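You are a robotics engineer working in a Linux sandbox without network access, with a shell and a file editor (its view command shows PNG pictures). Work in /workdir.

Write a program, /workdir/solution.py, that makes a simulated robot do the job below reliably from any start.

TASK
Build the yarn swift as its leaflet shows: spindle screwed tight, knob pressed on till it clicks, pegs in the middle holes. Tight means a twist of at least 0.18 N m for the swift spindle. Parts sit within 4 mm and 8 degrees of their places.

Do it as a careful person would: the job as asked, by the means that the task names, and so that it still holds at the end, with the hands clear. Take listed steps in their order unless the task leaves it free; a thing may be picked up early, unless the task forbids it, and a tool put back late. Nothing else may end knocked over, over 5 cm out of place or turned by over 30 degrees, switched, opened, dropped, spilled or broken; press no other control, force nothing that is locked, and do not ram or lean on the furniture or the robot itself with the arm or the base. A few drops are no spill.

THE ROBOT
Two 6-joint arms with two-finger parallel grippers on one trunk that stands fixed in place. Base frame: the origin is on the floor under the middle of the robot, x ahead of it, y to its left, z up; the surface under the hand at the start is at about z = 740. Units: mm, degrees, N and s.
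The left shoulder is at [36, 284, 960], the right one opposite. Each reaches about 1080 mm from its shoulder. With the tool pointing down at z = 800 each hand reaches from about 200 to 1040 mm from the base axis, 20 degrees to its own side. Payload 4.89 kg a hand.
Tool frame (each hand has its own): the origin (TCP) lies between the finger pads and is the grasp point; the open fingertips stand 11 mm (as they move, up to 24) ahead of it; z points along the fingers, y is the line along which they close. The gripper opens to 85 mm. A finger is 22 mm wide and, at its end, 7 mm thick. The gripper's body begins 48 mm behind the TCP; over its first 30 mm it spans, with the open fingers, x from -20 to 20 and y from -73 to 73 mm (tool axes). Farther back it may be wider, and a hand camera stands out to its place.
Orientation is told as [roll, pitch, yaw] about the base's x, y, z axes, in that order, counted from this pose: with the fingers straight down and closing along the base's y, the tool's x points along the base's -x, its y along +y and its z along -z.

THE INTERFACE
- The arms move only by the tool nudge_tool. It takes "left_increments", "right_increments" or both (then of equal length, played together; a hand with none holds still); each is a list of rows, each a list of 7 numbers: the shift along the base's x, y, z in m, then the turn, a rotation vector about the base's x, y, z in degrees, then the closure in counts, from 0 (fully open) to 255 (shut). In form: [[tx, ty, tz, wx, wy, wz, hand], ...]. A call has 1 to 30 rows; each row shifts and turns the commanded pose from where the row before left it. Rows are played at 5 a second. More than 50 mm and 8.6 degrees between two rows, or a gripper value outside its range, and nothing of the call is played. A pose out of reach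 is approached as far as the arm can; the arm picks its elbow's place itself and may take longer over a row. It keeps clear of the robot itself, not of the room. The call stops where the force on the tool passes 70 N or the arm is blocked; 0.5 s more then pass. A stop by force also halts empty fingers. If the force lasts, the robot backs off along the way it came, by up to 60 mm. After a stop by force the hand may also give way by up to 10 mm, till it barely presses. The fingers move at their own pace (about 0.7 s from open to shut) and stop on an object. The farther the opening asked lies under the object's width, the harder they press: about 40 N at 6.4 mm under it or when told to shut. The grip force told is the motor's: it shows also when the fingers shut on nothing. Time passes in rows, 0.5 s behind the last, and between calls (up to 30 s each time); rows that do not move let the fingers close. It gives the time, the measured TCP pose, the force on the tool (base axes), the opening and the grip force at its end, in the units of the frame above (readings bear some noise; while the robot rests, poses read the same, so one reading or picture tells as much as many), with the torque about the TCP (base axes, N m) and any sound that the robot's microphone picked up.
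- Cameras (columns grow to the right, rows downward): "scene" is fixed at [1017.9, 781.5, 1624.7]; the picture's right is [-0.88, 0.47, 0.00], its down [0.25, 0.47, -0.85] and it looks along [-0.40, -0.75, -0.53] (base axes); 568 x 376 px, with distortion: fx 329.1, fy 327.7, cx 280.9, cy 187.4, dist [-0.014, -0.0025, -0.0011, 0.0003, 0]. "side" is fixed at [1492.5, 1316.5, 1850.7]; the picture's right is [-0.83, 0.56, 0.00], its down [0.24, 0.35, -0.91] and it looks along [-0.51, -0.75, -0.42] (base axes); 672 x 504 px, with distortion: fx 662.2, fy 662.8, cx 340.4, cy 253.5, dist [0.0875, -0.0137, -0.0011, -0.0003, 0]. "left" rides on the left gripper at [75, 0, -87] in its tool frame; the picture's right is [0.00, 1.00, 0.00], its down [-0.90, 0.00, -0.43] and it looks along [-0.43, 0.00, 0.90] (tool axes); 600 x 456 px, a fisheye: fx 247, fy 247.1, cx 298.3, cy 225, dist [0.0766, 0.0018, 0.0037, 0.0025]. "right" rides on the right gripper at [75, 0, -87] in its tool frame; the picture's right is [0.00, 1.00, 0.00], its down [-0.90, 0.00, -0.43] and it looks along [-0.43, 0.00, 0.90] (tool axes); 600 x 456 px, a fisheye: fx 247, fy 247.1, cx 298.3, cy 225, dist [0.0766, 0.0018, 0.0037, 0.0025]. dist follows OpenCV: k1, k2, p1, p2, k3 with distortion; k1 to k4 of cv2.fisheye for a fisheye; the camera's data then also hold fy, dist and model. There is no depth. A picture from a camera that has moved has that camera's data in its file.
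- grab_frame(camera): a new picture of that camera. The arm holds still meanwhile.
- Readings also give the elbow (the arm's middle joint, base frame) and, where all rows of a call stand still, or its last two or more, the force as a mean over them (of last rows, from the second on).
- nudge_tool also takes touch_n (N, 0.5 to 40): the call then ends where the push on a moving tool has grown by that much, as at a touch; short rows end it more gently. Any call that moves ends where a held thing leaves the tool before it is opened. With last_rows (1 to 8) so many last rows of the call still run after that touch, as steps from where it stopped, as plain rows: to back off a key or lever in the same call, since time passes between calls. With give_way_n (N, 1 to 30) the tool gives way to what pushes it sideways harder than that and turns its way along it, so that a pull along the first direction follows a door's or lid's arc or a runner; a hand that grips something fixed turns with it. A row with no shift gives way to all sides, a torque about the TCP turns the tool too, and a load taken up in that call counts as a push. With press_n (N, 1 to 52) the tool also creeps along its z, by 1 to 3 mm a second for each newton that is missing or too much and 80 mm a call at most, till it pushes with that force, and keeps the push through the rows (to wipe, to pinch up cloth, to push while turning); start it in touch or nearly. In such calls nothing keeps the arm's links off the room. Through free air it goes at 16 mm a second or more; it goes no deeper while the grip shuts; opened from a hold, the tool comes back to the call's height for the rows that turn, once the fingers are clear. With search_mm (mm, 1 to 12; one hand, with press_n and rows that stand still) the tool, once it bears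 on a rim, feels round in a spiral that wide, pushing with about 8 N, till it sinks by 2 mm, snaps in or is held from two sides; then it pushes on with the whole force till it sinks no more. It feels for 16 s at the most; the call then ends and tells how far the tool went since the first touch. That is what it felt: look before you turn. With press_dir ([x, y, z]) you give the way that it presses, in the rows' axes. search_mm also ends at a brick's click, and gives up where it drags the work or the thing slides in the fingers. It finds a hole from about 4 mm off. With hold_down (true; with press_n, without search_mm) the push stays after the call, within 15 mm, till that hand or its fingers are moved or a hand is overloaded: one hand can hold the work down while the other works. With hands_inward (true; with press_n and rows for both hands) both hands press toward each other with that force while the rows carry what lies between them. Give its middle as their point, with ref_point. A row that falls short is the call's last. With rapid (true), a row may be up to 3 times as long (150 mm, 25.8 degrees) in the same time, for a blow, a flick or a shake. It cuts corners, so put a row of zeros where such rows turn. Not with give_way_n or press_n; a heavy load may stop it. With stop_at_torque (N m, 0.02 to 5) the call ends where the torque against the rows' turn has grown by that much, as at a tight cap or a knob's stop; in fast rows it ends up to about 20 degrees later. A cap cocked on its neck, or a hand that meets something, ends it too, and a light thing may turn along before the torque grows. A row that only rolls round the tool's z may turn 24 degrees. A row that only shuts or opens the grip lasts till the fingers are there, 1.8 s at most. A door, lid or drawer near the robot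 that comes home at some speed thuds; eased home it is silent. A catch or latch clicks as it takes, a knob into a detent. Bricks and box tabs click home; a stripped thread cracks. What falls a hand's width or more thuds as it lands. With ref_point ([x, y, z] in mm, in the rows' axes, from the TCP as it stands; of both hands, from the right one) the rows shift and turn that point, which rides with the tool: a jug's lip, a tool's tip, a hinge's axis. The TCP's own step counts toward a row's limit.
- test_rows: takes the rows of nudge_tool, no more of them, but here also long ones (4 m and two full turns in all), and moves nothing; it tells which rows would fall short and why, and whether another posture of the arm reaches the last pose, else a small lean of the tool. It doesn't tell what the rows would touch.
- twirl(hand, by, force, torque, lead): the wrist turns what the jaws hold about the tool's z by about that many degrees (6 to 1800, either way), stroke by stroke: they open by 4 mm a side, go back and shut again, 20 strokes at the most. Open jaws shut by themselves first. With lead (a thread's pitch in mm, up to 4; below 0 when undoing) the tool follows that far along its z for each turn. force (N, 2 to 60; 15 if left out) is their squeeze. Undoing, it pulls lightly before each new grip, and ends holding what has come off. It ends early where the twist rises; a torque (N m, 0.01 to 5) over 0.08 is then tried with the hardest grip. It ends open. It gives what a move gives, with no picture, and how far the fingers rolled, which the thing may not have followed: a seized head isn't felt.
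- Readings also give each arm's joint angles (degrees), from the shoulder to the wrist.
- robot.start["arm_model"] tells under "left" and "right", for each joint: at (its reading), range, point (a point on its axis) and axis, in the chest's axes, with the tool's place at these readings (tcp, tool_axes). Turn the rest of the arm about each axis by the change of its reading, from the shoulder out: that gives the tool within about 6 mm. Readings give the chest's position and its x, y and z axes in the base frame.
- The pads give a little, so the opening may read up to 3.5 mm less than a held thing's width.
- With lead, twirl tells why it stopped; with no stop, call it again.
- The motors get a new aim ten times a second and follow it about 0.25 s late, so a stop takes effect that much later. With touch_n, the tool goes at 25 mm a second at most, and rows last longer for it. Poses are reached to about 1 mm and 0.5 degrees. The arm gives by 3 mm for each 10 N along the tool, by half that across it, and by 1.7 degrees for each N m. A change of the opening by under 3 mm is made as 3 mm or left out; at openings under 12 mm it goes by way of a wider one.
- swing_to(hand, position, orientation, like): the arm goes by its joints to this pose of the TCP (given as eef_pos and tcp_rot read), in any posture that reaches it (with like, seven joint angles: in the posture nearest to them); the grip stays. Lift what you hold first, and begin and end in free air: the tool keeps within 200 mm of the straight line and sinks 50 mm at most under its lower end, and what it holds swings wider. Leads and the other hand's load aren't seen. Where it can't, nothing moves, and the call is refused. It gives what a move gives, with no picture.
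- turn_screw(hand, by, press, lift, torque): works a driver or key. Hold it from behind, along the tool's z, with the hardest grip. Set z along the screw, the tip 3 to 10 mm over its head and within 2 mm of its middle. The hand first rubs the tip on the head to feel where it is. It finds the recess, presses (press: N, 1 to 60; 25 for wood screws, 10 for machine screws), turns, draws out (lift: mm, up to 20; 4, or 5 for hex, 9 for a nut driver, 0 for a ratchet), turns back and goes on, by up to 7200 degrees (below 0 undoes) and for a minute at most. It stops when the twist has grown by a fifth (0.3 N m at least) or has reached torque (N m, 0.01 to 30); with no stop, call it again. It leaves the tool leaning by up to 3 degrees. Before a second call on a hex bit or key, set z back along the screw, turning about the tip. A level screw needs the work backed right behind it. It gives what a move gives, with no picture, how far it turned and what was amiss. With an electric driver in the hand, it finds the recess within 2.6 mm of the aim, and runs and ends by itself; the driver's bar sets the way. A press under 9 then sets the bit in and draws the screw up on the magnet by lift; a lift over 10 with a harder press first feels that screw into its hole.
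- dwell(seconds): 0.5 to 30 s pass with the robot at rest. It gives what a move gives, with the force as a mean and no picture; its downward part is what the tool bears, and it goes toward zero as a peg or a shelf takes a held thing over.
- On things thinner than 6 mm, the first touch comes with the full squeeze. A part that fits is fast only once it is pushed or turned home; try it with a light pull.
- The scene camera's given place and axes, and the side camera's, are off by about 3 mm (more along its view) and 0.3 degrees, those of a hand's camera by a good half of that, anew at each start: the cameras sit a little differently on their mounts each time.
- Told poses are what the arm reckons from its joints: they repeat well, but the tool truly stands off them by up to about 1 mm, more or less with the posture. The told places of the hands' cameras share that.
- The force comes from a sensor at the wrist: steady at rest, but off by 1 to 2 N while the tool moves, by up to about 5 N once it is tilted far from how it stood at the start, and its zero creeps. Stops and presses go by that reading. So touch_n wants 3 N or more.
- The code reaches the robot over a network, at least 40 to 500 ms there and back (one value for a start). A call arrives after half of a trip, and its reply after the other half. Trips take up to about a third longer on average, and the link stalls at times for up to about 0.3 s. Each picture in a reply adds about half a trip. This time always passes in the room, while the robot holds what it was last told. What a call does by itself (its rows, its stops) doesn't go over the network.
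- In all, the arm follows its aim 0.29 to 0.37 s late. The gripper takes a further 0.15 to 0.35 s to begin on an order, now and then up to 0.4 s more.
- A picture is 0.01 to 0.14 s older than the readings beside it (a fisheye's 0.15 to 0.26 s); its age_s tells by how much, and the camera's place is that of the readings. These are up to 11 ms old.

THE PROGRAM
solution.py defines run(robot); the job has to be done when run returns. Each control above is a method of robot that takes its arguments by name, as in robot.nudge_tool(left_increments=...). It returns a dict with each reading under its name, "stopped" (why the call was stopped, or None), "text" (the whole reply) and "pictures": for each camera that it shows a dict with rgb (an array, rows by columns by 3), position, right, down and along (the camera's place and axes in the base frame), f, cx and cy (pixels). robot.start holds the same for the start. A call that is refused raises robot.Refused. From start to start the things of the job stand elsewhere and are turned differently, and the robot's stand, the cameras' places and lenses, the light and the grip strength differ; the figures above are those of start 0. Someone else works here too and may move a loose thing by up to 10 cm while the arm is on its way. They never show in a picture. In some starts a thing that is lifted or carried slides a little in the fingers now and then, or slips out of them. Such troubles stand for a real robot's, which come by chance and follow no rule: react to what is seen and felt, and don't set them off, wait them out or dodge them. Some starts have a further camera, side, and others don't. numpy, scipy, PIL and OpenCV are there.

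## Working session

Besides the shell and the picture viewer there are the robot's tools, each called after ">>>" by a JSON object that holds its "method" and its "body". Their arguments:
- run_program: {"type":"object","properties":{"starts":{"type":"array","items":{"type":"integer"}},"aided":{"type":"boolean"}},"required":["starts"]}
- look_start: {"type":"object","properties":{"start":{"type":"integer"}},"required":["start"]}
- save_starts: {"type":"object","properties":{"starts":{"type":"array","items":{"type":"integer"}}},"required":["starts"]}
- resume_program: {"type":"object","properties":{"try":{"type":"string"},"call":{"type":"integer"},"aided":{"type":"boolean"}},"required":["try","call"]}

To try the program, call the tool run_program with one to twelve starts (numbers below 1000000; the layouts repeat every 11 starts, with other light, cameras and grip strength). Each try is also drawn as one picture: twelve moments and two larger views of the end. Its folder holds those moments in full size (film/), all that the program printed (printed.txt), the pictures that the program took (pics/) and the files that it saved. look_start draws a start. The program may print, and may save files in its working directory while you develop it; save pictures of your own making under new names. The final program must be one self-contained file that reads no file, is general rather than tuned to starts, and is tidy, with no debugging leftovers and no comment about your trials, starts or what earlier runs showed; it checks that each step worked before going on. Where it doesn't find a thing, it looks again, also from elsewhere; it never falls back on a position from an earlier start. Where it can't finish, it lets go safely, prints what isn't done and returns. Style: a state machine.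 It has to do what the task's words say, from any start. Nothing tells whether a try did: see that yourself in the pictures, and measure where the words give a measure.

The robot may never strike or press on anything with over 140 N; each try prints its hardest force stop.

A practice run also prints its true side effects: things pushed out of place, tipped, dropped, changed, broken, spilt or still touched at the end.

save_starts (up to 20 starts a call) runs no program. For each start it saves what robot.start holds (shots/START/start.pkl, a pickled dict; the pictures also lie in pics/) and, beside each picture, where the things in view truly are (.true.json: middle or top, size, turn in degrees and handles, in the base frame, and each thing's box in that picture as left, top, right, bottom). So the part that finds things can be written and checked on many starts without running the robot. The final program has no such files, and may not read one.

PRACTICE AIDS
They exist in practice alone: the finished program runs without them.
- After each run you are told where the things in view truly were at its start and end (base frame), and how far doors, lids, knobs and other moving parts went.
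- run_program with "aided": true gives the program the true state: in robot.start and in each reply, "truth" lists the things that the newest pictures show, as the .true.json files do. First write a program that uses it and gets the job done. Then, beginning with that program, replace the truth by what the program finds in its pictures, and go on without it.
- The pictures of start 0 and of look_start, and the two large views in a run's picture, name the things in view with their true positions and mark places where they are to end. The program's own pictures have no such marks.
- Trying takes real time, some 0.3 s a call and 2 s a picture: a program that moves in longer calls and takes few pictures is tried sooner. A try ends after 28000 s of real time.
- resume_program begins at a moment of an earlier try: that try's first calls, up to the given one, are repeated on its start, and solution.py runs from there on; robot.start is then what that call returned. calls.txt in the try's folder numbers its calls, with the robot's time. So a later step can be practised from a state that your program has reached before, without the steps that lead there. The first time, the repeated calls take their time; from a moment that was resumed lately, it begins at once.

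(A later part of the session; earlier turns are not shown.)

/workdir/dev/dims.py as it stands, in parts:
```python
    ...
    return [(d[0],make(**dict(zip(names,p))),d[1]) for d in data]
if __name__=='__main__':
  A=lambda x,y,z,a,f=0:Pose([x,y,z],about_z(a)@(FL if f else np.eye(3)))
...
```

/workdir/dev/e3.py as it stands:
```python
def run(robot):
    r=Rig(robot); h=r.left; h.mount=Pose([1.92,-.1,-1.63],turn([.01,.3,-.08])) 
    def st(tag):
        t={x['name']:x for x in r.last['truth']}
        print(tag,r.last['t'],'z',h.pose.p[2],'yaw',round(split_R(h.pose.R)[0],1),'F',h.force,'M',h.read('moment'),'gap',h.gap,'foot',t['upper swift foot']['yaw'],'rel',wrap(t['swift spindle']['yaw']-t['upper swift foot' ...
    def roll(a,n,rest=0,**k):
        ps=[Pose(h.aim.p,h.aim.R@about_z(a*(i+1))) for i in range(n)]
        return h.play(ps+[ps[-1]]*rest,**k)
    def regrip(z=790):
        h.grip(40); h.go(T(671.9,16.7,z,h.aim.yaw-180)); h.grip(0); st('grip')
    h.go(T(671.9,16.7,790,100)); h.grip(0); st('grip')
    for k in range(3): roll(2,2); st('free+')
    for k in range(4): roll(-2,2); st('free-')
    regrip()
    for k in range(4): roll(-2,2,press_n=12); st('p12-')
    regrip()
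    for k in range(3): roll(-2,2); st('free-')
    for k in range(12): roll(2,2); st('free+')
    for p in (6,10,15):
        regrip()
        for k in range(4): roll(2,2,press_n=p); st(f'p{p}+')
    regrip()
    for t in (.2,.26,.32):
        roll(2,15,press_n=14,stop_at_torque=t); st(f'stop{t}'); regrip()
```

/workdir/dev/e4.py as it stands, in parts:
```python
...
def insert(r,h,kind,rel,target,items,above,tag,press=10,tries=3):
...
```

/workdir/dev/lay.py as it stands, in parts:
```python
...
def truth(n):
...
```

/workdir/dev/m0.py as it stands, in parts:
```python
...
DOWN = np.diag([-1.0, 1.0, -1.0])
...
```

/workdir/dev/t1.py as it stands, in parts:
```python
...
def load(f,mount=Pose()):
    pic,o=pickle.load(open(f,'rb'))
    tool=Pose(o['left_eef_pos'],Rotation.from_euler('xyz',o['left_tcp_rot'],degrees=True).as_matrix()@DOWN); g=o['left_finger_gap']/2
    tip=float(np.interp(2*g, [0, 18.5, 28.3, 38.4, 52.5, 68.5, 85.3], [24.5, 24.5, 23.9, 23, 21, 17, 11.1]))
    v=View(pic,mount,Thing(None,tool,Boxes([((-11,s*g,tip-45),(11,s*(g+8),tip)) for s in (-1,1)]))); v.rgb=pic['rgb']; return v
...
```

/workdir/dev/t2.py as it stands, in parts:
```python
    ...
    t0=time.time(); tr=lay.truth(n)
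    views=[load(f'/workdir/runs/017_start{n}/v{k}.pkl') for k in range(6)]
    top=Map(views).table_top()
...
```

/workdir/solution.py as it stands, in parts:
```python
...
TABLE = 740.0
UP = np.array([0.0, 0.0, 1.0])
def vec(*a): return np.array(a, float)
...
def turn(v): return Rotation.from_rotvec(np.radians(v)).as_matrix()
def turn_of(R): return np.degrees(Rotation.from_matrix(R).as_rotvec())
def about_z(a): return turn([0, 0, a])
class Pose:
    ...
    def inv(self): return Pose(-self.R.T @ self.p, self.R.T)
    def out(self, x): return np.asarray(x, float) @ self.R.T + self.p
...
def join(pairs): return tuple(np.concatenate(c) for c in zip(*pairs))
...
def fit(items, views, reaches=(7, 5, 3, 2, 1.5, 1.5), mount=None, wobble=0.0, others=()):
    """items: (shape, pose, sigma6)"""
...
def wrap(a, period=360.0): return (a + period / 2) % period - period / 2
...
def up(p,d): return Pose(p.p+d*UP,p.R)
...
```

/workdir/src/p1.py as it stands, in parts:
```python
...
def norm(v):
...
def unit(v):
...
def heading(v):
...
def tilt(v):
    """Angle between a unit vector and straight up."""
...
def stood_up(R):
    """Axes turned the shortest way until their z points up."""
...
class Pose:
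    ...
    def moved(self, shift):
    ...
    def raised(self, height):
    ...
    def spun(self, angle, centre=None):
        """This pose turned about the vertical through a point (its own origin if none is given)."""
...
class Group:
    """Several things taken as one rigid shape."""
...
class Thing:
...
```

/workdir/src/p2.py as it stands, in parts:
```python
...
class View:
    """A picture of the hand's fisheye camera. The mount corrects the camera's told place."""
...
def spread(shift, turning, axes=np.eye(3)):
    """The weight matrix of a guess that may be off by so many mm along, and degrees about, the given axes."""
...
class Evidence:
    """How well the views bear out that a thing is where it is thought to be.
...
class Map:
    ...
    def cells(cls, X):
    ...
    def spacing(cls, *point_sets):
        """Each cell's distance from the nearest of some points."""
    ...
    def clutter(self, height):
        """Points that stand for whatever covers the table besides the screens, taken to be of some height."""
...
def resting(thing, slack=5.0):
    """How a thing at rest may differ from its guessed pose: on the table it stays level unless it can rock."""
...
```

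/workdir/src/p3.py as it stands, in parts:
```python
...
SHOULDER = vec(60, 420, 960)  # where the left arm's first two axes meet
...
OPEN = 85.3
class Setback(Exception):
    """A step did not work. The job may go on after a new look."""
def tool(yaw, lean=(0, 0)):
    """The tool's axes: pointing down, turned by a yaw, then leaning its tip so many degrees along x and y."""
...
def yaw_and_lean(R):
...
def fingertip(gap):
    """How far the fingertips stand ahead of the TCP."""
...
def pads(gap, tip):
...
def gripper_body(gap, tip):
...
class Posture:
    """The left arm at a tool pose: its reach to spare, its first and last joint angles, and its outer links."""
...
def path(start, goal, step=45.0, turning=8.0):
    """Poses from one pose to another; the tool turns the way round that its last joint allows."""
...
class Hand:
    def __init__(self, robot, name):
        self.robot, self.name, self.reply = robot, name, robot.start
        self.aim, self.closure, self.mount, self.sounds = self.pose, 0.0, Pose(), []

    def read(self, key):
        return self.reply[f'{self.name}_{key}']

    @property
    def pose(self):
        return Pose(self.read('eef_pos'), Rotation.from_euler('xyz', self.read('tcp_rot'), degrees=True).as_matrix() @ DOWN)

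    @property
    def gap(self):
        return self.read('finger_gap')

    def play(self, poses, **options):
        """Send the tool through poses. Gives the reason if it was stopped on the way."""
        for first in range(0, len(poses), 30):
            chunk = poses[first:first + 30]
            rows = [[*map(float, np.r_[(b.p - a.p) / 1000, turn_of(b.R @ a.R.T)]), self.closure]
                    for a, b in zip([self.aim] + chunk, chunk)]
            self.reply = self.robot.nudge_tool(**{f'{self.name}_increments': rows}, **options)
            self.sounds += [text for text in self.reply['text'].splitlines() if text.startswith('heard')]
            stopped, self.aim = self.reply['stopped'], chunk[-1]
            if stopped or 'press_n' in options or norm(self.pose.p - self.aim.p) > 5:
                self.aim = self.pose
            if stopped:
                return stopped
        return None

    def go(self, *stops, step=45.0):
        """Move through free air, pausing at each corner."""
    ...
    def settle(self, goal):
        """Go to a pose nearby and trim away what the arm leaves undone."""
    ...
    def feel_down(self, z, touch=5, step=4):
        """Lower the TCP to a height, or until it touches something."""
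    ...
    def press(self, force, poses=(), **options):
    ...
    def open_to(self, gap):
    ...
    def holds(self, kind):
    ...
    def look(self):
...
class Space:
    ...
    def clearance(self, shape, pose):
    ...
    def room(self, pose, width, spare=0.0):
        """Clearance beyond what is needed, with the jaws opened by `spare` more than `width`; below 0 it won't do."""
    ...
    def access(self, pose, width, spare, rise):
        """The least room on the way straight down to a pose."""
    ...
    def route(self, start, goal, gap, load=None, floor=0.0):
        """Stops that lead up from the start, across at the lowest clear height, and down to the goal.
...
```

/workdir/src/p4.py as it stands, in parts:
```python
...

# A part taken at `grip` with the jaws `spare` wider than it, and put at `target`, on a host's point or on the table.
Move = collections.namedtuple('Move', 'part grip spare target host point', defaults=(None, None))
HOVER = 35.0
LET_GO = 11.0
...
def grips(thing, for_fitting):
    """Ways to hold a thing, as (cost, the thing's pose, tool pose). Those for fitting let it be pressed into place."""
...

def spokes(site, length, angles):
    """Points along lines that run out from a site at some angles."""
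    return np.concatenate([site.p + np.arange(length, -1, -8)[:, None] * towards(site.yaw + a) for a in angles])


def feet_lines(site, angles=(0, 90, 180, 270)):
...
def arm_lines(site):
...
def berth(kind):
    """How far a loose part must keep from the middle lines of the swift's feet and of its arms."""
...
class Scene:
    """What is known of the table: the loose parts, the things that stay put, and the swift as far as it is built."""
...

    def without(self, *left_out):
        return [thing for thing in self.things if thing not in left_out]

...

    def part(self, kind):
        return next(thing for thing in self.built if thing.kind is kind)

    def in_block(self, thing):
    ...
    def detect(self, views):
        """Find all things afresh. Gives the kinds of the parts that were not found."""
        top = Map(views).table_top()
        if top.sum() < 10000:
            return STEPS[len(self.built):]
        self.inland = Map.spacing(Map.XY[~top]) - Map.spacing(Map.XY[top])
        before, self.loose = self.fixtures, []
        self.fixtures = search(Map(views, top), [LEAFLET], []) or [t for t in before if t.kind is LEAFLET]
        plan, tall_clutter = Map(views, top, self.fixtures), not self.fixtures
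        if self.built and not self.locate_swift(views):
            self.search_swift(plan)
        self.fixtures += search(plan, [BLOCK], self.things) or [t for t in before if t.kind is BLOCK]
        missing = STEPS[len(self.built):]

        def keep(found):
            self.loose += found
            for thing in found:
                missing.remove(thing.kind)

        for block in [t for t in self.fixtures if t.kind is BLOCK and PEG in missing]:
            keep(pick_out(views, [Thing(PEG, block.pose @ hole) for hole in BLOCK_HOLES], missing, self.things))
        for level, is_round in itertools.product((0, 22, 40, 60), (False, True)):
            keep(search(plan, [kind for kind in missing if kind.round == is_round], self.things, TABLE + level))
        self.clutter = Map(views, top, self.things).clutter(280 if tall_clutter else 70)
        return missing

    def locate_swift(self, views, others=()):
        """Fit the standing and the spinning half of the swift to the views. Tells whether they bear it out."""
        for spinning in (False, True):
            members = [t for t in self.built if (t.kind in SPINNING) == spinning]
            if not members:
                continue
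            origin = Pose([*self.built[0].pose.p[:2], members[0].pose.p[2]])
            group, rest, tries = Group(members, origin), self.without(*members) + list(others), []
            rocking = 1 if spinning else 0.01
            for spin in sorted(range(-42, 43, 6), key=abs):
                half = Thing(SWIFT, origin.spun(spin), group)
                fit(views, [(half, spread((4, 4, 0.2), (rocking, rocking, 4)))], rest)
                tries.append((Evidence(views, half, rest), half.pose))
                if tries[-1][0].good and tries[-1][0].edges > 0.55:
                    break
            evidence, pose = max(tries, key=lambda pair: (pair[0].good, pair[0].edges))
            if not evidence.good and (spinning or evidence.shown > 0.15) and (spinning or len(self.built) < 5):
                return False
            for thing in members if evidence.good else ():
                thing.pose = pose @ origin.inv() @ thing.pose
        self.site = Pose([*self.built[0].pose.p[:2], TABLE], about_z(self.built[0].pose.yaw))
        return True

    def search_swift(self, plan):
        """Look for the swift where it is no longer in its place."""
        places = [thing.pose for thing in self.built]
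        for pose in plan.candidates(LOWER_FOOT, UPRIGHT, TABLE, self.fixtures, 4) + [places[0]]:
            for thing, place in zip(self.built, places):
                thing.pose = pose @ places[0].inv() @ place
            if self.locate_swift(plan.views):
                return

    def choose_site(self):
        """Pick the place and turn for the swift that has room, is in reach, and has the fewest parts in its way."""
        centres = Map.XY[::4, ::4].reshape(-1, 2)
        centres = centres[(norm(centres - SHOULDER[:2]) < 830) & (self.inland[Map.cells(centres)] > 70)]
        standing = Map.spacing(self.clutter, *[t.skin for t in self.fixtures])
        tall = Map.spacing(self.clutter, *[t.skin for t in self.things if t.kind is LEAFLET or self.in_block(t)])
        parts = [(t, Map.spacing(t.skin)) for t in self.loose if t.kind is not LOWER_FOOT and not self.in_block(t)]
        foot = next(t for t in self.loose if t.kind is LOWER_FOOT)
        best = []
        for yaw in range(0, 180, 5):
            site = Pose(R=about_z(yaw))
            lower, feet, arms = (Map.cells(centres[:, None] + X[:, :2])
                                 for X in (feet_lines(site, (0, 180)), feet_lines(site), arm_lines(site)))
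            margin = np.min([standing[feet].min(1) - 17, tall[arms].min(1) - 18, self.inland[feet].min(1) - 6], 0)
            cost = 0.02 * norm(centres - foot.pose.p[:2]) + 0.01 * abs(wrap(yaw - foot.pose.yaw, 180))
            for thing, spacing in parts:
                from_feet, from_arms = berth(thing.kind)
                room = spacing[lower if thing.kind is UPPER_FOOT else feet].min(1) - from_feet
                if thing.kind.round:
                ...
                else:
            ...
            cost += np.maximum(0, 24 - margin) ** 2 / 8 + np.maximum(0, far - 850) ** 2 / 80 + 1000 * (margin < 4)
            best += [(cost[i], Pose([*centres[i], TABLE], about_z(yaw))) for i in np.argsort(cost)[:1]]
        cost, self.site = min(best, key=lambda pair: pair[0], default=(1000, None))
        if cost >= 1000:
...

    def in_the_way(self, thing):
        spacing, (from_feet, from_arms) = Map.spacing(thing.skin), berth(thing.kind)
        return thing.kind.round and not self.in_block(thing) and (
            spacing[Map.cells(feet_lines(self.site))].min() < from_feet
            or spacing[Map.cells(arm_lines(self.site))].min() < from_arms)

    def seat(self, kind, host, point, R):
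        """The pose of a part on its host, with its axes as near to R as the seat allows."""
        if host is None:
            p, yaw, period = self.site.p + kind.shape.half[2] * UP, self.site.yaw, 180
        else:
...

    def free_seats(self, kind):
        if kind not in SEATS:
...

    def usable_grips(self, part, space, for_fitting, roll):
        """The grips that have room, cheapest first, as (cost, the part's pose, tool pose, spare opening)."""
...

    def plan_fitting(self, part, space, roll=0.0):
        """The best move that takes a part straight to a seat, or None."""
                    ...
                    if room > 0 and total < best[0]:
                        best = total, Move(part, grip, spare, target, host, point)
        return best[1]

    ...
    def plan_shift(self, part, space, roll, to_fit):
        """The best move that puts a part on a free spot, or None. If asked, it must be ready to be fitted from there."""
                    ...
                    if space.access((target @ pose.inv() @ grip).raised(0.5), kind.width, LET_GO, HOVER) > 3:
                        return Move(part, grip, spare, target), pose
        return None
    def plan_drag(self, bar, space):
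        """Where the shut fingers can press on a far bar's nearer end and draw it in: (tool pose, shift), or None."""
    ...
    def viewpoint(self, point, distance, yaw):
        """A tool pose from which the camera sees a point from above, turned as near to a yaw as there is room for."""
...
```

```bash
cd /workdir && python3 - <<'EOF'
import re
s=open('src/p4.py').read()
s=s.replace('''# A part taken at `grip` with the jaws `spare` wider than it, and put at `target`, on a host's point or on the table.
Move = collections.namedtuple('Move', 'part grip spare target host point', defaults=(None, None))
''','''# A part is taken from `source` at `grip`, with the jaws `spare` wider than it, and put at `target`.
# If that is its place in the swift, `step` is true, and it sits on a `point` of a `host` (the lower foot on the site).
Move = collections.namedtuple('Move', 'source grip spare target step host point', defaults=(False, None, None))
''')
s=s.replace('''    def without(self, *left_out):''','''    @property
    def to_do(self):
        kinds = list(STEPS)
        for thing in self.built:
            kinds.remove(thing.kind)
        return kinds

    def without(self, *left_out):''')
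s=s.replace('''    def part(self, kind):
        return next(thing for thing in self.built if thing.kind is kind)
''','''    def fitted(self, kind):
        return next((thing for thing in self.built if thing.kind is kind), None)
''')
s=s.replace("return STEPS[len(self.built):]","return self.to_do").replace("missing = STEPS[len(self.built):]","missing = self.to_do")
old=s[s.index("    def locate_swift("):s.index("    def search_swift(")]
new='''    def refit(self, views, thing, weights=None, reaches=COARSE):
        """Fit a thing to the views, if they bear it out. Gives the evidence."""
        before, others = thing.pose, self.without(thing)
        fit(views, [(thing, resting(thing) if weights is None else weights)], others, reaches)
        evidence = Evidence(views, thing, others)
        if not evidence.good:
            thing.pose = before
        return evidence

    def review(self, view):
        """Bring the things near the camera up to date. One that has left its place is a setback."""
        for thing in self.loose + self.fixtures:
            distance = norm(thing.pose.p - view.camera.p)
            if thing.kind is not LEAFLET and distance < 450:
                evidence = Evidence([view], thing, self.things)
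                if evidence.shown > 0.6 and distance < 330 and self.refit([view], thing).good:
                    continue
                if evidence.shown > 0.4 and evidence.bare > 0.4:
                    raise Setback(f'the {thing.kind.name} is no longer where it was')

    def locate_swift(self, views):
        """Fit the standing and then the spinning half of the swift to the views. Tells if they bear out the last."""
        for spinning in sorted({thing.kind in SPINNING for thing in self.built}):
            members = [t for t in self.built if (t.kind in SPINNING) == spinning]
            origin = Pose([*self.built[0].pose.p[:2], members[0].pose.p[2]])
            group, others, tries = Group(members, origin), self.without(*members), []
            rocking = 1 if spinning else 0.01
            for spin in sorted(range(-42, 43, 6), key=abs):
                half = Thing(SWIFT, origin.spun(spin), group)
                fit(views, [(half, spread((4, 4, 0.2), (rocking, rocking, 4)))], others)
                tries.append((Evidence(views, half, others), half.pose))
                if tries[-1][0].good and tries[-1][0].edges > 0.55:
                    break
            evidence, pose = max(tries, key=lambda pair: (pair[0].good, pair[0].edges))
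            for thing in members if evidence.good else ():
                thing.pose = pose @ origin.inv() @ thing.pose
        self.site = Pose([*self.built[0].pose.p[:2], TABLE], about_z(self.built[0].pose.yaw))
        return evidence.good

'''
s=s.replace(old,new)
s=s.replace('''        centres = centres[(norm(centres - SHOULDER[:2]) < 830) & (self.inland[Map.cells(centres)] > 70)]
''','''        foot = next(t for t in self.loose if t.kind is LOWER_FOOT)
        centres = np.r_[[foot.pose.p[:2]], centres]
        centres = centres[(norm(centres - SHOULDER[:2]) < 830) & (self.inland[Map.cells(centres)] > 70)]
''')
s=s.replace('''        foot = next(t for t in self.loose if t.kind is LOWER_FOOT)
        best = []
        for yaw in range(0, 180, 5):
            site = Pose(R=about_z(yaw))
''','''        best = []
        for spin in range(-90, 90, 5):
            site = Pose(R=about_z(foot.pose.yaw + spin))
''')
s=s.replace('''            cost = 0.02 * norm(centres - foot.pose.p[:2]) + 0.01 * abs(wrap(yaw - foot.pose.yaw, 180))
''','''            effort = 0.02 * norm(centres - foot.pose.p[:2]) + 0.01 * abs(spin)
            cost = effort + 4 * (effort > 0)
''')
s=s.replace("Pose([*centres[i], TABLE], about_z(yaw))) for i in np.argsort(cost)[:1]]","Pose([*centres[i], TABLE], site.R)) for i in np.argsort(cost)[:1]]")
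old=s[s.index("    def in_the_way("):s.index("    def seat(")]
new='''    def in_the_way(self, thing):
        if self.in_block(thing) or thing.kind is LOWER_FOOT:
            return False
        spacing, (from_feet, from_arms) = Map.spacing(thing.skin), berth(thing.kind)
        feet = feet_lines(self.site, (0, 180)) if thing.kind is UPPER_FOOT else feet_lines(self.site)
        return (self.fitted(UPPER_FOOT) is None and spacing[Map.cells(feet)].min() < from_feet - 2
                or self.fitted(UPPER_ARM) is None and spacing[Map.cells(arm_lines(self.site))].min() < from_arms)

'''
s=s.replace(old,new)
s=s.replace("best = total, Move(part, grip, spare, target, host, point)","best = total, Move(pose, grip, spare, target, True, host, point)")
s=s.replace("return Move(part, grip, spare, target), pose","return Move(pose, grip, spare, target)")
open('src/p4.py','w').write(s)

s=open('src/p3.py').read()
s=s.replace('''            self.reply = self.robot.nudge_tool(**{f'{self.name}_increments': rows}, **options)
''','''            try:
                self.reply = self.robot.nudge_tool(**{f'{self.name}_increments': rows}, **options)
            except self.robot.Refused as refusal:
                raise Setback(f'a move was refused: {refusal}') from refusal
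''')
open('src/p3.py','w').write(s)
EOF
cat > src/p5.py <<'EOF'


# ---------------------------------------------------------------- the job

PARKED = vec(450, -620, 1200)
SURVEY = [(440, 130, 0), (440, -130, 0), (680, -100, 0), (860, -70, 25), (900, 130, 20), (700, 130, 0)]  # x, y, lean
SURVEY_HEIGHT, TRAVEL_HEIGHT = TABLE + 320, TABLE + 160
TIGHT = 0.32  # N m; well above the twist asked for, as the torque reading is noisy
PATIENCE = 14  # setbacks and side moves that one step may take


class Job:
    """The state machine. Each state is a method that gives the next state, or raises a Setback."""

    def __init__(self, robot):
        self.robot, self.hand, self.scene = robot, Hand(robot, 'left'), Scene()
        self.views, self.focus = [], None
        self.part = self.move = self.held = self.pull = None
        self.calibrated = self.tight = self.checked = False
        self.surveys = self.efforts = self.tries = self.screwed = self.presses = 0

    def run(self):
        state = self.park
        while state is not None:
            try:
                state = state()
            except Setback as setback:
                print(f'Setback: {setback}.')
                self.efforts += 1
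                state = self.recover if self.efforts < PATIENCE + 3 else None
        self.report()

    def report(self):
        undone = [f'the {kind.name} is not fitted' for kind in dict.fromkeys(self.scene.to_do)]
        undone += ['the spindle is not tight'] * (not self.tight) + ['the knob has not clicked'] * (not self.clicked)
        undone += ['the finished swift has not passed its check'] * (not undone and not self.checked)
        print(f'Not done: {"; ".join(undone)}.' if undone else 'The yarn swift is built.')

    # ---- helpers

    @property
    def clicked(self):
        return self.presses > 0 and any('snap' in sound or 'click' in sound for sound in self.hand.sounds)

    @property
    def lead(self):
        """How far the held part slides down into its place."""
        sinks = self.part.kind in SEATS and (self.move.step or self.move.target.p[2] > TABLE + 24)
        return SEATS[self.part.kind].lead if sinks else 0

    def travel(self, goal):
        hand = self.hand
        if self.held is None:
            hand.go(*self.scene.space().route(hand.aim, goal, hand.gap, None, TRAVEL_HEIGHT))
        else:
            hand.go(*self.scene.space(self.part).route(hand.aim, goal, hand.gap, Thing(self.part.kind, self.held)), step=30)

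    def look_from(self, pose):
        self.travel(pose)
        if self.hand.closure:
            self.hand.open_to(OPEN)
        return self.hand.look()

    def look_at(self, point, distance, yaw):
        return self.look_from(self.scene.viewpoint(point, distance, yaw))

    def find_swift(self, *views):
        if self.scene.built and not self.scene.locate_swift(views):
            raise Setback('the swift is not seen where it stood')

    def find_part(self, view):
        if not self.scene.refit([view], self.part).good:
            raise Setback(f'the {self.part.kind.name} is not seen where it lay')

    def find_held(self, view):
        """Measure how the part sits in the jaws. It can only have slid between the pads or swung about them."""
        part, tool_pose = self.part, self.hand.pose
        part.pose = expected = tool_pose @ self.held
        evidence = self.scene.refit([view], part, spread((1, 0.5, 0.15), (0.3, 0.3, 0.5), tool_pose.R), FINE)
        if not evidence.good or evidence.edges < 0.55 or norm(part.pose.p - expected.p) > 0.8:
            tries = [(evidence, part.pose)]
            for sunk, swung in itertools.product((0, 4, 8), (0, 5, -5, 12, -12)):
                part.pose = (tool_pose @ Pose(R=turn([0, swung, 0])) @ self.held).raised(-sunk)
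                tries.append((self.scene.refit([view], part, spread((4, 0.5, 4), (0.5, 6, 1), tool_pose.R)), part.pose))
            evidence, part.pose = max(tries, key=lambda pair: (pair[0].good, pair[0].votes))
        if not evidence.good:
            part.pose = expected
            raise Setback(f'the {part.kind.name} is not seen in the jaws')
        self.held = tool_pose.inv() @ part.pose

    def take_hold(self, kind, grip):
        """From above a grip pose, go down to it and shut the jaws."""
        hand = self.hand
        hand.settle(grip.raised(HOVER - 8))
        blocked = hand.feel_down(grip.p[2], touch=6) and hand.pose.p[2] > grip.p[2] + 1.5
        if not blocked:
            hand.settle(grip)
            hand.open_to(0)
        if not hand.holds(kind):
            self.scene.failed_grips.append(grip)
            raise Setback(f'the hand {"met something on its way to" if blocked else "did not get hold of"} the {kind.name}')

    def let_go(self, rise):
        hand, self.held = self.hand, None
        hand.open_to(hand.gap + LET_GO)
        hand.go(hand.aim.raised(rise), step=15)

    # ---- states: finding things

    def park(self):
        other = Hand(self.robot, 'right')
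        for hand in (other, self.hand):
            hand.go(hand.aim.raised(max(0, TABLE + 380 - hand.aim.p[2])))
        other.go(Pose(PARKED, other.aim.R))
        return self.survey

    def survey(self):
        yaw = (0, -60, 60)[self.surveys % 3]
        self.surveys += 1
        self.views = [self.look_from(Pose((x, y, SURVEY_HEIGHT), tool(yaw, (lean, 0)))) for x, y, lean in SURVEY]
        return self.look_closer if self.scene.detect(self.views) else self.calibrate

    def look_closer(self):
        """Parts are missing: look from two more sides at the last place of work and at what covers the table."""
        scene = self.scene
        if scene.inland is None:
            raise Setback('the table is not seen')
        places = scene.clutter[(scene.clutter[:, 2] < TABLE + 20) & (norm(scene.clutter - SHOULDER) < 1100)]
        places = places if self.focus is None else np.r_[[self.focus], places]
        for _ in range(3):
            if len(places):
                place = places[norm(places - (places[0] if self.focus is not None else SHOULDER)).argmin()]
                self.views += [self.look_at(place, 280, yaw) for yaw in (-100, 80)]
                places = places[norm(places - place) > 150]
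        scene.detect(self.views)
        return self.calibrate

    def calibrate(self):
        """Learn how the camera sits on the hand, from views of the same things with the hand turned."""
        scene, hand = self.scene, self.hand
        bars = [thing for thing in scene.loose if not thing.kind.round]
        if self.calibrated or not bars:
            return self.choose
        bar = min(bars, key=lambda thing: norm(thing.pose.p - SHOULDER))
        views = [self.look_at(bar.pose.p, 220, yaw) for yaw in (0, 110, -110)]
        near = [t for t in scene.things if t.kind is not LEAFLET and norm(t.pose.p - bar.pose.p) < 200]
        fit(views, [(thing, resting(thing)) for thing in near], scene.without(*near), mount=spread((2, 2, 2), (0.3,) * 3))
        if not all(Evidence([view], bar, scene.things).good for view in views):
            raise Setback(f'the views of the {bar.kind.name} do not agree')
        hand.mount, self.calibrated = views[0].told.inv() @ views[0].camera, True
        for view in self.views:
            view.camera = view.told @ hand.mount
        for thing in scene.without(*near):
            scene.refit(self.views, thing)
        return self.choose

    # ---- states: moving one part

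    def choose(self):
        """Decide what comes next: finishing the last step, clearing the site, or the next part of the leaflet."""
        scene = self.scene
        if self.efforts >= PATIENCE:
            return self.leave
        if scene.fitted(SPINDLE) and not self.tight:
            return self.screw
        if scene.fitted(KNOB) and not self.clicked and self.presses < 3:
            return self.press_knob
        if not scene.to_do:
            return self.inspect
        kind = scene.to_do[0]
        parts = [thing for thing in scene.loose if thing.kind is kind]
        if not parts:
            raise Setback(f'the {kind.name} is not to be seen')
        if not scene.built:
            scene.choose_site()
        blocking = [thing for thing in scene.loose if thing.kind is not kind and scene.in_the_way(thing)]
        self.part = min(blocking or parts, key=lambda thing: norm(thing.pose.p - scene.site.p))
        if self.part.kind is LOWER_FOOT and misfit(self.part, scene.seat(kind, None, None, self.part.pose.R)) < 0.1:
            return self.count_in
        return self.examine

    def examine(self):
        self.focus = self.part.pose.p
        view = self.look_at(self.focus, 220 if self.part.kind.round else 270, yaw_and_lean(self.hand.aim.R)[0])
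        self.scene.review(view)
        self.find_part(view)
        return self.plan

    def plan(self):
        """Take the part to its seat if it is due and can be gripped for that; else get it to a better place first."""
        scene, part = self.scene, self.part
        space, roll, due = scene.space(part), Posture(self.hand.aim).roll, part.kind is scene.to_do[0]
        self.move = due and scene.plan_fitting(part, space, roll) or scene.plan_shift(part, space, roll, True)
        self.pull = None if self.move or part.kind.round else scene.plan_drag(part, space)
        if not self.move and not self.pull:
            self.move = scene.plan_shift(part, space, roll, False)
        if self.move:
            part.pose, self.tries = self.move.source, 0
            self.efforts += not self.move.step
            return self.pick
        if self.pull:
            return self.drag
        raise Setback(f'there is no way to take the {part.kind.name}')

    def drag(self):
        """Draw a bar that lies out of reach nearer, with the shut fingers pressed on its end."""
        hand, (pose, shift) = self.hand, self.pull
        self.efforts += 1
        hand.open_to(0)
        self.travel(pose.raised(20))
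        self.find_part(hand.look())
        if not hand.feel_down(pose.p[2] - 5, touch=3, step=3):
            raise Setback(f'the fingers did not meet the {self.part.kind.name}')
        hand.press(7)
        hand.press(7, path(hand.aim, hand.aim.moved(shift), 6))
        hand.go(hand.aim.raised(25), step=10)
        return self.survey

    def pick(self):
        hand, scene, part, move = self.hand, self.scene, self.part, self.move
        hand.open_to(part.kind.width + move.spare)
        self.travel(move.grip.raised(HOVER))
        view = hand.look()
        scene.review(view)
        self.find_part(view)
        if misfit(part, move.source) > 1.5:
            self.efforts += 1
            return self.plan
        self.take_hold(part.kind, part.pose @ move.source.inv() @ move.grip)
        scene.refit([hand.look()], part)
        self.move, self.held = move._replace(source=part.pose), hand.pose.inv() @ part.pose
        return self.carry

    def carry(self):
        self.travel((self.move.target @ self.held.inv()).raised(self.lead + 12))
        return self.align

    def align(self):
        """Over the target, measure the held part and its seat in one picture."""
        hand, scene, part, move = self.hand, self.scene, self.part, self.move
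        if not hand.holds(part.kind):
            raise Setback(f'the {part.kind.name} has slipped out')
        view, self.focus = hand.look(), move.target.p
        self.find_held(view)
        if move.host is not None:
            self.find_swift(view)
            scene.refit([view], move.host, spread((0.5, 0.5, 0.1), (0.3, 0.3, 0.3)), FINE)
            self.move = move._replace(target=scene.seat(part.kind, move.host, move.point, part.pose.R))
        goal = self.move.target @ self.held.inv()
        if norm(turn_of(goal.R @ hand.aim.R.T)) > 3 or norm(goal.raised(self.lead + 12).p - hand.aim.p) > 6:
            self.tries += 1
            if self.tries > 4:
                raise Setback(f'the {part.kind.name} does not keep still')
            hand.go(goal.raised(self.lead + 12), step=10)
            return self.align
        return self.lower

    def lower(self):
        """Let the part down by touch; if it stops on a rim, feel round for the way in."""
        hand, part = self.hand, self.part
        goal = self.move.target @ self.held.inv()
        hand.settle(goal.raised(self.lead + 5))
        hand.feel_down(goal.p[2] - 2.5)
        for _ in range(2 if self.lead else 0):
            if hand.holds(part.kind) and hand.pose.p[2] > goal.p[2] + 3:
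                hand.press(10, search_mm=3.5)
        if not hand.holds(part.kind):
            raise Setback(f'the {part.kind.name} has slipped out')
        if hand.pose.p[2] < goal.p[2] + 3:
            return self.release
        self.tries += 2
        if self.tries > 4:
            raise Setback(f'the {part.kind.name} does not go into its place')
        hand.go(hand.aim.raised(goal.p[2] + self.lead + 12 - hand.aim.p[2]), step=10)
        return self.align

    def release(self):
        """Let go, and see that the part stays where it was put."""
        hand, scene, part, move = self.hand, self.scene, self.part, self.move
        placed = hand.pose @ self.held
        part.pose = placed.raised(move.target.p[2] - placed.p[2])
        self.let_go(45)
        view = hand.look()
        if not move.step:
            self.find_part(view)
            return self.choose
        self.find_swift(view)
        rocking = 0.01 if part.kind in (LOWER_FOOT, UPPER_FOOT) else 1
        evidence = scene.refit([view], part, spread((2, 2, 0.1), (rocking, rocking, 2)))
        if not evidence.good or misfit(part, scene.seat(part.kind, move.host, move.point, part.pose.R)) > 0.8:
            raise Setback(f'the {part.kind.name} is not seen in its place')
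        return self.count_in

    def count_in(self):
        scene = self.scene
        scene.loose.remove(self.part)
        scene.built.append(self.part)
        scene.failed_grips, self.efforts = [], 0
        return self.choose

    # ---- states: making fast

    def screw(self):
        """Turn the spindle in, stroke by stroke. Pressing down keeps the feet from turning along."""
        hand, scene, spindle = self.hand, self.scene, self.scene.fitted(SPINDLE)
        self.focus, space = spindle.pose.p, scene.space(spindle, scene.fitted(LOWER_FOOT), scene.fitted(UPPER_FOOT))

        def grip(roll):
            hub = max(SCREWED_HOME + 1.5, SEATS[SPINDLE].z - self.screwed / 300)
            pose = Pose([*spindle.pose.p[:2], hub + 19], tool(0))
            return pose.spun(roll - Posture(pose).swing)

        free = itertools.groupby(range(160, -161, -8), lambda roll: space.room(grip(roll), SPINDLE.width, LET_GO) > 0)
        rolls = max((list(group) for is_free, group in free if is_free), key=len, default=[])
        if len(rolls) < 6:
            raise Setback('there is no room to turn the spindle')
        hand.open_to(SPINDLE.width + LET_GO + 5)
        self.travel(grip(rolls[0]).raised(HOVER + 10))
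        self.find_swift(hand.look())
        self.take_hold(SPINDLE, grip(rolls[0]))
        for _ in range(3000 // (rolls[0] - rolls[-1])):
            self.tight = self.stroke(rolls[-1])
            if self.tight:
                spindle.pose = Pose([*spindle.pose.p[:2], SCREWED_HOME], stood_up(spindle.pose.R))
                self.let_go(50)
                self.find_swift(hand.look())
                return self.choose
            hand.open_to(SPINDLE.width + LET_GO)
            hand.play([grip(roll) for roll in rolls[::-2] + rolls[:1]])
            hand.settle(grip(rolls[0]))
            hand.open_to(0)
            if not hand.holds(SPINDLE):
                raise Setback('the hand did not get hold of the spindle')
        raise Setback('the spindle does not get tight')

    def stroke(self, last_roll):
        """Turn the held spindle clockwise until the wrist's roll is used up. Tells whether it got tight."""
        hand, rest, resisted = self.hand, [], False
        for _ in range(3):
            hand.press(6)
            rest.append(hand.read('moment')[2])
        readings = [0.0]
        while min(readings[-2:]) < TIGHT:
            before = Posture(hand.aim).roll
            if before - last_roll < 4:
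                return False
            if resisted:
                steps = [0 if readings[-1] >= TIGHT else 2] * 3
            else:
                steps = np.arange(1, 31) * (23 if self.screwed < 1100 else 5)
            poses = [hand.aim.spun(-step) for step in steps if step <= before - last_roll] or [hand.aim.spun(-4)]
            stopped = hand.press(6, poses, **({} if resisted else {'stop_at_torque': 0.12}))
            self.screwed += wrap(before - Posture(hand.aim).roll - 170) + 170
            readings.append(hand.read('moment')[2] - np.mean(rest))
            resisted = bool(stopped) or readings[-1] > 0.08
        return True

    def press_knob(self):
        """Press on the knob with the shut fingers, harder and harder, until it clicks."""
        hand, scene, knob = self.hand, self.scene, self.scene.fitted(KNOB)
        self.focus, space = knob.pose.p, scene.space(knob)
        height = (KNOB.shape.profile[-1, 1] + fingertip(0)) * UP
        turns = [tool(yaw_and_lean(hand.aim.R)[0] + twist) for twist in sorted(range(-180, 180, 30), key=abs)]
        R = next((R for R in turns if space.access(Pose(knob.pose.p + height, R), 0, 0, 20) > 0), None)
        if R is None:
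            raise Setback('there is no room to press the knob')
        if hand.aim.p[2] < knob.pose.p[2] + height[2] + 10:
            hand.go(hand.aim.raised(30))
        hand.open_to(0)
        self.travel(Pose(knob.pose.p + height, R).raised(20))
        self.find_swift(hand.look())
        hand.settle(Pose(knob.pose.p + height, R).raised(6))
        hand.sounds, self.presses = [], self.presses + 1
        hand.feel_down(hand.aim.p[2] - 10, step=2)
        for force in (20, 27, 34, 40, 46, 52, 52):
            if not self.clicked:
                hand.press(force)
        hand.go(hand.aim.raised(40), step=10)
        return self.choose

    # ---- states: ending

    def inspect(self):
        """Look the swift over from three sides. Parts that are out of place count as loose again."""
        scene = self.scene
        self.focus = scene.site.p + 70 * UP
        views = [self.look_at(self.focus, 280, yaw) for yaw in (-110, 0, 110)]
        self.find_swift(*views)
        for part in [thing for thing in scene.built if thing.kind in (PEG, ROLLER)][::-1]:
            evidence = scene.refit(views, part, spread((3, 3, 3), (2, 2, 0.01)))
            seats = [scene.seat(part.kind, host, point, part.pose.R) for host, point in scene.seats(part.kind)]
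            if part.kind is ROLLER and (not evidence.good or min(misfit(part, seat) for seat in seats) > 0.9):
                scene.built.remove(part)
                raise Setback(f'a {part.kind.name} is not seen in its place')
        if abs(scene.skew) > 3 and self.efforts < PATIENCE:
            return self.square
        self.checked = True
        return self.leave

    def square(self):
        """Turn the arms by a roller until they stand midway between the feet, as the leaflet shows them."""
        hand, scene = self.hand, self.scene
        self.efforts += 1
        arc = np.linspace(0, -scene.skew, 3 + int(abs(scene.skew)))
        space = scene.space(*[thing for thing in scene.built if thing.kind in SPINNING])
        options = [(cost, grip) for roller in scene.built if roller.kind is ROLLER
                   for cost, _, grip, _ in scene.usable_grips(roller, scene.space(roller), True, 0)[:3]
                   if space.access(grip.spun(arc[-1], scene.site.p), ROLLER.width, LET_GO, HOVER) > 0]
        if not options:
            raise Setback('there is no room to turn the arms')
        grip = min(options, key=lambda option: option[0])[1]
        hand.open_to(ROLLER.width + 16)
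        self.travel(grip.raised(HOVER))
        self.take_hold(ROLLER, grip)
        hand.play([grip.spun(angle, scene.site.p) for angle in arc])
        for thing in scene.built:
            thing.pose = thing.pose.spun(arc[-1] * (thing.kind in SPINNING), scene.site.p)
        self.let_go(45)
        return self.inspect

    def recover(self):
        """Get the hand free: put back what it holds, or else set it down where it is."""
        hand, part = self.hand, self.part
        if self.held is not None and hand.holds(part.kind):
            if self.move.target is not self.move.source:
                self.move, self.tries = Move(self.move.source, None, None, self.move.source), 0
                return self.carry
            hand.feel_down(hand.aim.p[2] - (hand.pose @ self.held).out(part.shape.skin)[:, 2].min() + TABLE - 3)
        if self.held is not None:
            self.focus = vec(*(hand.pose @ self.held).p[:2], TABLE)
        if hand.closure == 255 and hand.gap > 5:
            self.let_go(0)
        self.held = None
        return self.survey if self.efforts < PATIENCE else self.leave

    def leave(self):
        self.travel(Pose((*SURVEY[0][:2], SURVEY_HEIGHT), tool(0)))


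def run(robot):
    Job(robot).run()
EOF
python3 - <<'EOF'
s=open('/workdir/src/p4.py').read()
s=s.replace('''def spokes(site, length, angles):''','''def misfit(thing, place):
    """How far a thing is from a place, where 1 stands for 4 mm or 8 degrees."""
    turning = turn_of(thing.pose.R @ place.R.T)
    if thing.kind.round:
        turning = turning - place.R[:, 2] * (turning @ place.R[:, 2])
    return max(norm(thing.pose.p - place.p) / 4, norm(turning) / 8)


def spokes(site, length, angles):''')
old=s[s.index("    def free_seats("):s.index("    def usable_grips(")]
new='''    def seats(self, kind):
        """The hosts and their points on which a kind of part can sit."""
        if kind not in SEATS:
            return [(None, None)]
        return [(host, point) for host in self.built if host.kind in SEATS[kind].hosts for point in SEATS[kind].points]

    def free_seats(self, kind):
        taken = [thing.pose.p for thing in self.built if thing.kind is kind]
        return [(host, point) for host, point in self.seats(kind)
                if all(norm((p - host.pose.out(point))[:2]) > 20 for p in taken)]

'''
s=s.replace(old,new)
s=s.replace('''    def without(self, *left_out):''','''    @property
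    def skew(self):
        """How far the arms are turned from midway between the feet."""
        return wrap(self.fitted(LOWER_ARM).pose.yaw - self.site.yaw - 45, 90)

    def without(self, *left_out):''')
open('/workdir/src/p4.py','w').write(s)
EOF
cat > dev/build.py <<'EOF'
import sys
s=''.join(open(f'/workdir/src/p{i}.py').read() for i in range(1,6))
open('/workdir/dev/full.py','w').write(s)
for extra in sys.argv[1:]: s+='\n\n'+open(f'/workdir/dev/{extra}.py').read()
open('/workdir/solution.py','w').write(s)
EOF
cp solution.py dev/old_solution.py; python3 dev/build.py; python3 -c "import solution" ; python3 -m pyflakes solution.py 2>&1 | head
```

```text
python3.13: No module named pyflakes
```

```bash
cd /workdir && cat > dev/dry.py <<'EOF'
import sys,pickle,time,os,copy
sys.path.insert(0,'/workdir/dev')
exec(open('/workdir/dev/full.py').read())
np.set_printoptions(precision=1,suppress=True,linewidth=200)
KINDS={k.name:k for k in set(STEPS)|{BLOCK,LEAFLET}}
def load(f,mount=Pose()):
    pic,o=pickle.load(open(f,'rb'))
    t=Pose(o['left_eef_pos'],Rotation.from_euler('xyz',o['left_tcp_rot'],degrees=True).as_matrix()@DOWN); g=o['left_finger_gap']
    v=View(pic,mount,Thing(None,t,pads(g,fingertip(g)))); v.rgb=pic['rgb']; return v
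def scene_of(n):
    f=f'/tmp/scene{n}.pkl'
    if not os.path.exists(f):
        sc=Scene(); t0=time.process_time(); miss=sc.detect([load(f'/workdir/runs/017_start{n}/v{k}.pkl') for k in range(6)]); print('detect',n,[k.name for k in miss],time.process_time()-t0)
        pickle.dump(([(t.kind.name,t.pose.p,t.pose.R) for t in sc.loose],[(t.kind.name,t.pose.p,t.pose.R) for t in sc.fixtures],sc.clutter,sc.inland),open(f,'wb'))
    return pickle.load(open(f,'rb'))
class Fake:
    class Refused(Exception): pass
    def __init__(s):
        s.start={'left_eef_pos':[613,185,1084],'left_tcp_rot':[0,0,0],'left_finger_gap':85.3,'right_eef_pos':[684,-338,985],'right_tcp_rot':[0,0,0],'right_finger_gap':85.3,'text':'','stopped':None,'left_moment':[0,0,0]}
        s.last=dict(s.start); s.t=0; s.job=None; s.state=''; s.turned=0; s.worst=99; s.pics=0
    def nudge_tool(s,left_increments=None,right_increments=None,**o):
        name='left' if left_increments else 'right'; rows=left_increments or right_increments
        r=dict(s.last); p=vec(*r[name+'_eef_pos']); R=Rotation.from_euler('xyz',r[name+'_tcp_rot'],degrees=True).as_matrix()@DOWN
        r['stopped']=None; r['text']=''; job=s.job
        for row in rows:
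            d,w=vec(*row[:3])*1000,vec(*row[3:6])
            if norm(d)>50 or (norm(w)>8.6 and not (norm(w)<=24 and norm(np.cross(unit(w),R[:,2]))<.02 and norm(d)<1)): print('   !!!! REFUSED',s.state,d,w); raise s.Refused('row')
            q0=Posture(Pose(p,R)).roll
            p=p+d; R=turn(w)@R; s.t+=max(.2,norm(d)/25 if 'touch_n' in o else 0)
            if name=='left':
                q=Posture(Pose(p,R))
                if q.spare<0 or abs(q.roll-q0)>30: print('   !!!! reach',s.state,p,q.spare,q.roll,q0)
                if s.state=='screw' and 'press_n' in o: s.turned-=w[2]
                if job.scene.things and s.state not in('screw','press_knob','drag','square'):
                    sp=job.scene.space(job.part) if s.state in ('pick','carry','align','lower','release') else job.scene.space()
                    g=r['left_finger_gap']; c=min(sp.clearance(pads(g,fingertip(g)),Pose(p,R)),sp.clearance(gripper_body(g,fingertip(g)),Pose(p,R)))
                    if c<0 and not (s.state in('lower','release') and job.part.kind in(SPINDLE,WASHER)): print('   !!!! hit',s.state,p,round(c,1))
        s.t+=.9
        r[name+'_eef_pos']=list(p); r[name+'_tcp_rot']=list(Rotation.from_matrix(R@DOWN).as_euler('xyz',degrees=True))
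        gap=85.3*(1-rows[-1][6]/255)
        if rows[-1][6]==255 and s.state in('pick','carry','align','lower','release','screw','square') and (s.last[name+'_finger_gap']>5): gap={'screw':SPINDLE,'square':ROLLER}.get(s.state,job.part.kind).width
        r[name+'_finger_gap']=gap
        if s.state=='drag' and 'touch_n' in o: r['stopped']='touch'
        if s.state=='drag' and 'press_n' in o:
            sh=sum(vec(*row[:3]) for row in rows)*1000*.8; b=job.part
            if norm(sh)>1:
                ends=sorted([b.pose.out([k*126,0,0]) for k in(-1,1)],key=lambda e:norm(e-SHOULDER)); far=b.pose.p+(ends[1]-b.pose.p)*.35
                new=ends[0]+sh; u=unit(far-new); b.pose=Pose(new+126*u,about_z(heading(u))@b.kind.rests[0])
        if s.state=='press_knob' and o.get('press_n',0)>30: r['text']='heard: snap'
        r['left_moment']=[0,0,max(0,(s.turned-1870)*.028) if s.state=='screw' else 0]
        if 'stop_at_torque' in o and s.turned>1870: s.turned=1875; r['stopped']='torque'; r['left_moment']=[0,0,.14]
        s.last=r; return r
class Good:
    def __init__(s,*a): s.good=True; s.edges=1; s.shown=1; s.bare=0; s.votes=1; s.colour=1
class V:
    def __init__(s,p): s.camera=s.told=p
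def dry(n,verbose=True):
    data=scene_of(n); G=globals(); saved={k:G[k] for k in('fit','Evidence')}
    G['fit']=lambda *a,**k:None; G['Evidence']=Good
    robot=Fake(); job=robot.job=Job(robot)
    def detect(views):
        sc=job.scene
        if sc.inland is None:
            sc.loose,sc.fixtures=[[Thing(KINDS[k],Pose(p,R)) for k,p,R in d] for d in data[:2]]; sc.clutter,sc.inland=data[2:]
        return []
    job.scene.detect=detect
    def look(): robot.t+=1.5; robot.pics+=1; return V(job.hand.pose)
    job.hand.look=look
    state=job.park; t0=time.process_time(); moves=0
    while state:
        robot.state=state.__name__; c0=time.process_time()
        try: state=state()
        except Setback as e:
            print('   SETBACK',robot.state,e); job.efforts+=5; state=job.recover if job.efforts<PATIENCE+3 else None
        dt=time.process_time()-c0; robot.t+=dt
        if robot.state=='choose' and not job.scene.built and verbose and job.scene.site: print(' site',job.scene.site.p[:2],round(job.scene.site.yaw),f'{dt:.1f}s')
        if robot.state=='plan':
            moves+=1; m=job.move
            if not m: print('  drag',job.part.kind.name,job.part.pose.p[:2],job.pull and job.pull[1])
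            elif verbose or not m.step:
                there=m.target@m.source.inv()@m.grip
                print(f"  {'fit  ' if m.step else 'shift'} {job.part.kind.name:10s}",m.source.p[:2],'->',m.target.p[:2],'spare',m.spare,'lean',round(tilt(-m.grip.R[:,2])),'roll',round(Posture(m.grip).roll),round(Posture(there).roll),'reach',round(Posture(m.grip).spare),round(Posture(there).spare),'room',round(job.scene.space(job.part).access(m.grip,job.part.kind.width,m.spare,35),1),f'{dt:.1f}s')
    job.report(); print('start',n,'moves',moves,'time',round(robot.t),'pics',robot.pics,'cpu',round(time.process_time()-t0))
    G.update(saved); return job
if __name__=='__main__':
    for n in map(int,sys.argv[1:]): dry(n,len(sys.argv)<4)
EOF
export OMP_NUM_THREADS=1; python3 dev/dry.py 4 0 2>&1 | cut -c1-200 | tail -80
```

```text
detect 4 [] 15.959063750999999
 site [671.2  12.2] 113 2.0s
  fit   lower foot [671.2  12.2] -> [671.2  12.2] spare 16 lean 0 roll -42 -42 reach 159 159 room 14.0 0.1s
  fit   upper foot [820.2 134.5] -> [671.2  12.2] spare 16 lean 0 roll -64 -132 reach 92 214 room 14.0 0.1s
  shift spindle    [410.2 -92. ] -> [404. -48.] spare 16 lean 25 roll 119 114 reach 388 429 room 13.2 0.6s
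  fit   spindle    [404. -48.] -> [671.2  12.2] spare 16 lean 45 roll -34 -47 reach 185 327 room 0.3 0.1s
  fit   washer     [320.2 189.2] -> [671.2  12.2] spare 16 lean 0 roll -11 -7 reach 591 189 room 14.0 0.6s
  fit   lower arm  [902.9  45.8] -> [671.2  12.2] spare 16 lean 0 roll 106 88 reach 20 195 room 14.0 0.1s
  shift upper arm  [978.5  -3.1] -> [848.  72.] spare 16 lean 42 roll 100 93 reach 15 158 room 14.0 0.4s
  fit   upper arm  [848.  72.] -> [671.2  12.2] spare 16 lean 0 roll 108 1 reach 83 148 room 14.0 0.1s
  fit   knob       [681.2 234.1] -> [671.2  12.2] spare 16 lean 0 roll -10 -7 reach 280 184 room 14.0 2.2s
  fit   peg        [446.4  68.6] -> [637.1 -71.1] spare 16 lean 0 roll -18 -15 reach 398 157 room 14.0 0.7s
  fit   peg        [430.2 110.5] -> [587.9  46.3] spare 16 lean 0 roll -21 -22 reach 438 267 room 14.0 0.6s
  fit   peg        [414.2 152.7] -> [705.3  95.5] spare 16 lean 0 roll -26 -29 reach 478 190 room 14.0 0.5s
  fit   peg        [398.  194.2] -> [754.5 -21.9] spare 16 lean 0 roll -1 -7 reach 514 91 room 14.0 0.5s
  fit   roller     [531.6 139.7] -> [637.1 -71.1] spare 16 lean 0 roll -13 -15 reach 379 157 room 14.0 0.8s
  fit   roller     [ 333.  -110.8] -> [587.9  46.3] spare 16 lean 0 roll 5 8 reach 330 267 room 14.0 0.5s
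  fit   roller     [305.4  64.5] -> [754.5 -21.9] spare 16 lean 0 roll -8 -7 reach 498 92 room 14.0 0.5s
  fit   roller     [301.2   5.2] -> [705.3  95.5] spare 16 lean 0 roll -1 1 reach 449 192 room 14.0 0.5s
The yarn swift is built.
start 4 moves 17 time 816 pics 100 cpu 16
detect 0 ['peg'] 24.059112747999997
 site [712. -36.] 151 0.9s
  fit   lower foot [703.1 -40. ] -> [712. -36.] spare 16 lean 0 roll 12 -3 reach 98 91 room 14.0 0.1s
  fit   upper foot [ 779.5 -172. ] -> [712. -36.] spare 16 lean 15 roll -120 -85 reach 37 112 room 14.0 0.1s
  fit   spindle    [ 406.9 -234.6] -> [712. -36.] spare 16 lean 50 roll -37 2 reach 26 262 room 14.0 0.1s
  fit   washer     [682.6  41.9] -> [712. -36.] spare 16 lean 0 roll -84 -80 reach 199 128 room 12.9 0.5s
  fit   lower arm  [949.3 -42.1] -> [712. -36.] spare 16 lean 42 roll 101 125 reach 6 281 room 14.0 0.0s
  drag upper arm [1051.2  -76.6] [-70.2  26.3   0. ]
  shift upper arm  [1030.3  -50.2] -> [872. -48.] spare 16 lean 42 roll 116 117 reach 18 174 room 14.0 0.3s
  fit   upper arm  [872. -48.] -> [712. -36.] spare 16 lean 0 roll 127 40 reach 17 101 room 14.0 0.1s
  fit   knob       [524.3  68.3] -> [712. -36.] spare 16 lean 0 roll -21 -20 reach 348 124 room 14.0 2.0s
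  fit   peg        [525.3 -61.8] -> [686.5  50.3] spare 16 lean 0 roll -11 -10 reach 249 185 room 8.6 0.6s
  fit   peg        [ 524.9 -107.9] -> [798.3 -10.5] spare 16 lean 0 roll -7 -9 reach 215 59 room 8.5 0.6s
  fit   peg        [ 525.2 -153.7] -> [ 737.5 -122.3] spare 16 lean 0 roll 11 15 reach 180 46 room 7.7 0.6s
   SETBACK choose the peg is not to be seen
   SETBACK choose the peg is not to be seen
   SETBACK choose the peg is not to be seen
Not done: the peg is not fitted; the roller is not fitted.
start 0 moves 12 time 678 pics 87 cpu 10
```

```bash
cd /workdir && export OMP_NUM_THREADS=1 && cat > /tmp/a.py <<'EOF'
exec(open('/workdir/dev/dry.py').read().split("if __name__")[0])
n=0
data=scene_of(n); sc=Scene(); sc.loose,sc.fixtures=[[Thing(KINDS[k],Pose(p,R)) for k,p,R in d] for d in data[:2]]; sc.clutter,sc.inland=data[2:]
views=[load(f'/workdir/runs/017_start{n}/v{k}.pkl') for k in range(6)]
b=sc.fixtures[1]; print(b.pose.p,b.pose.yaw)
for known in (sc.fixtures, [t for t in sc.things if t.kind is not PEG]):
  for h in BLOCK_HOLES:
    t=Thing(PEG,b.pose@h); fit(views,[(t,resting(t))],known); e=Evidence(views,t,known); print(t.pose.p,round(tilt(t.pose.R[:,2]),1),{k:round(float(v),2) for k,v in vars(e).items()})
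import lay
print([ (t['name'],t['centre']) for t in lay.truth(0) if 'peg' in t['name']])
data=scene_of(4); sc=Scene(); sc.loose,sc.fixtures=[[Thing(KINDS[k],Pose(p,R)) for k,p,R in d] for d in data[:2]]; sc.clutter,sc.inland=data[2:]
sp=[t for t in sc.loose if t.kind is SPINDLE][0]; print(sp.pose.p,tilt(sp.pose.R[:,2]),heading(sp.pose.R[:,2]))
S=sc.space(sp)
for c,pose,g in grips(sp,True):
    P=Posture(g); print(c,g.p,yaw_and_lean(g.R),round(P.spare),round(P.roll),S.room(g,29.3,16),[round(min(a[2],b[2])-r-TABLE) for a,b,r in P.links], g.out(gripper_body(45,23.9).corners)[:,2].min())
EOF
python3 /tmp/a.py
```

```text
Traceback (most recent call last):
  File "/tmp/a.py", line 5, in <module>
    b=sc.fixtures[1]; print(b.pose.p,b.pose.yaw)
      ~~~~~~~~~~~^^^
IndexError: list index out of range
```

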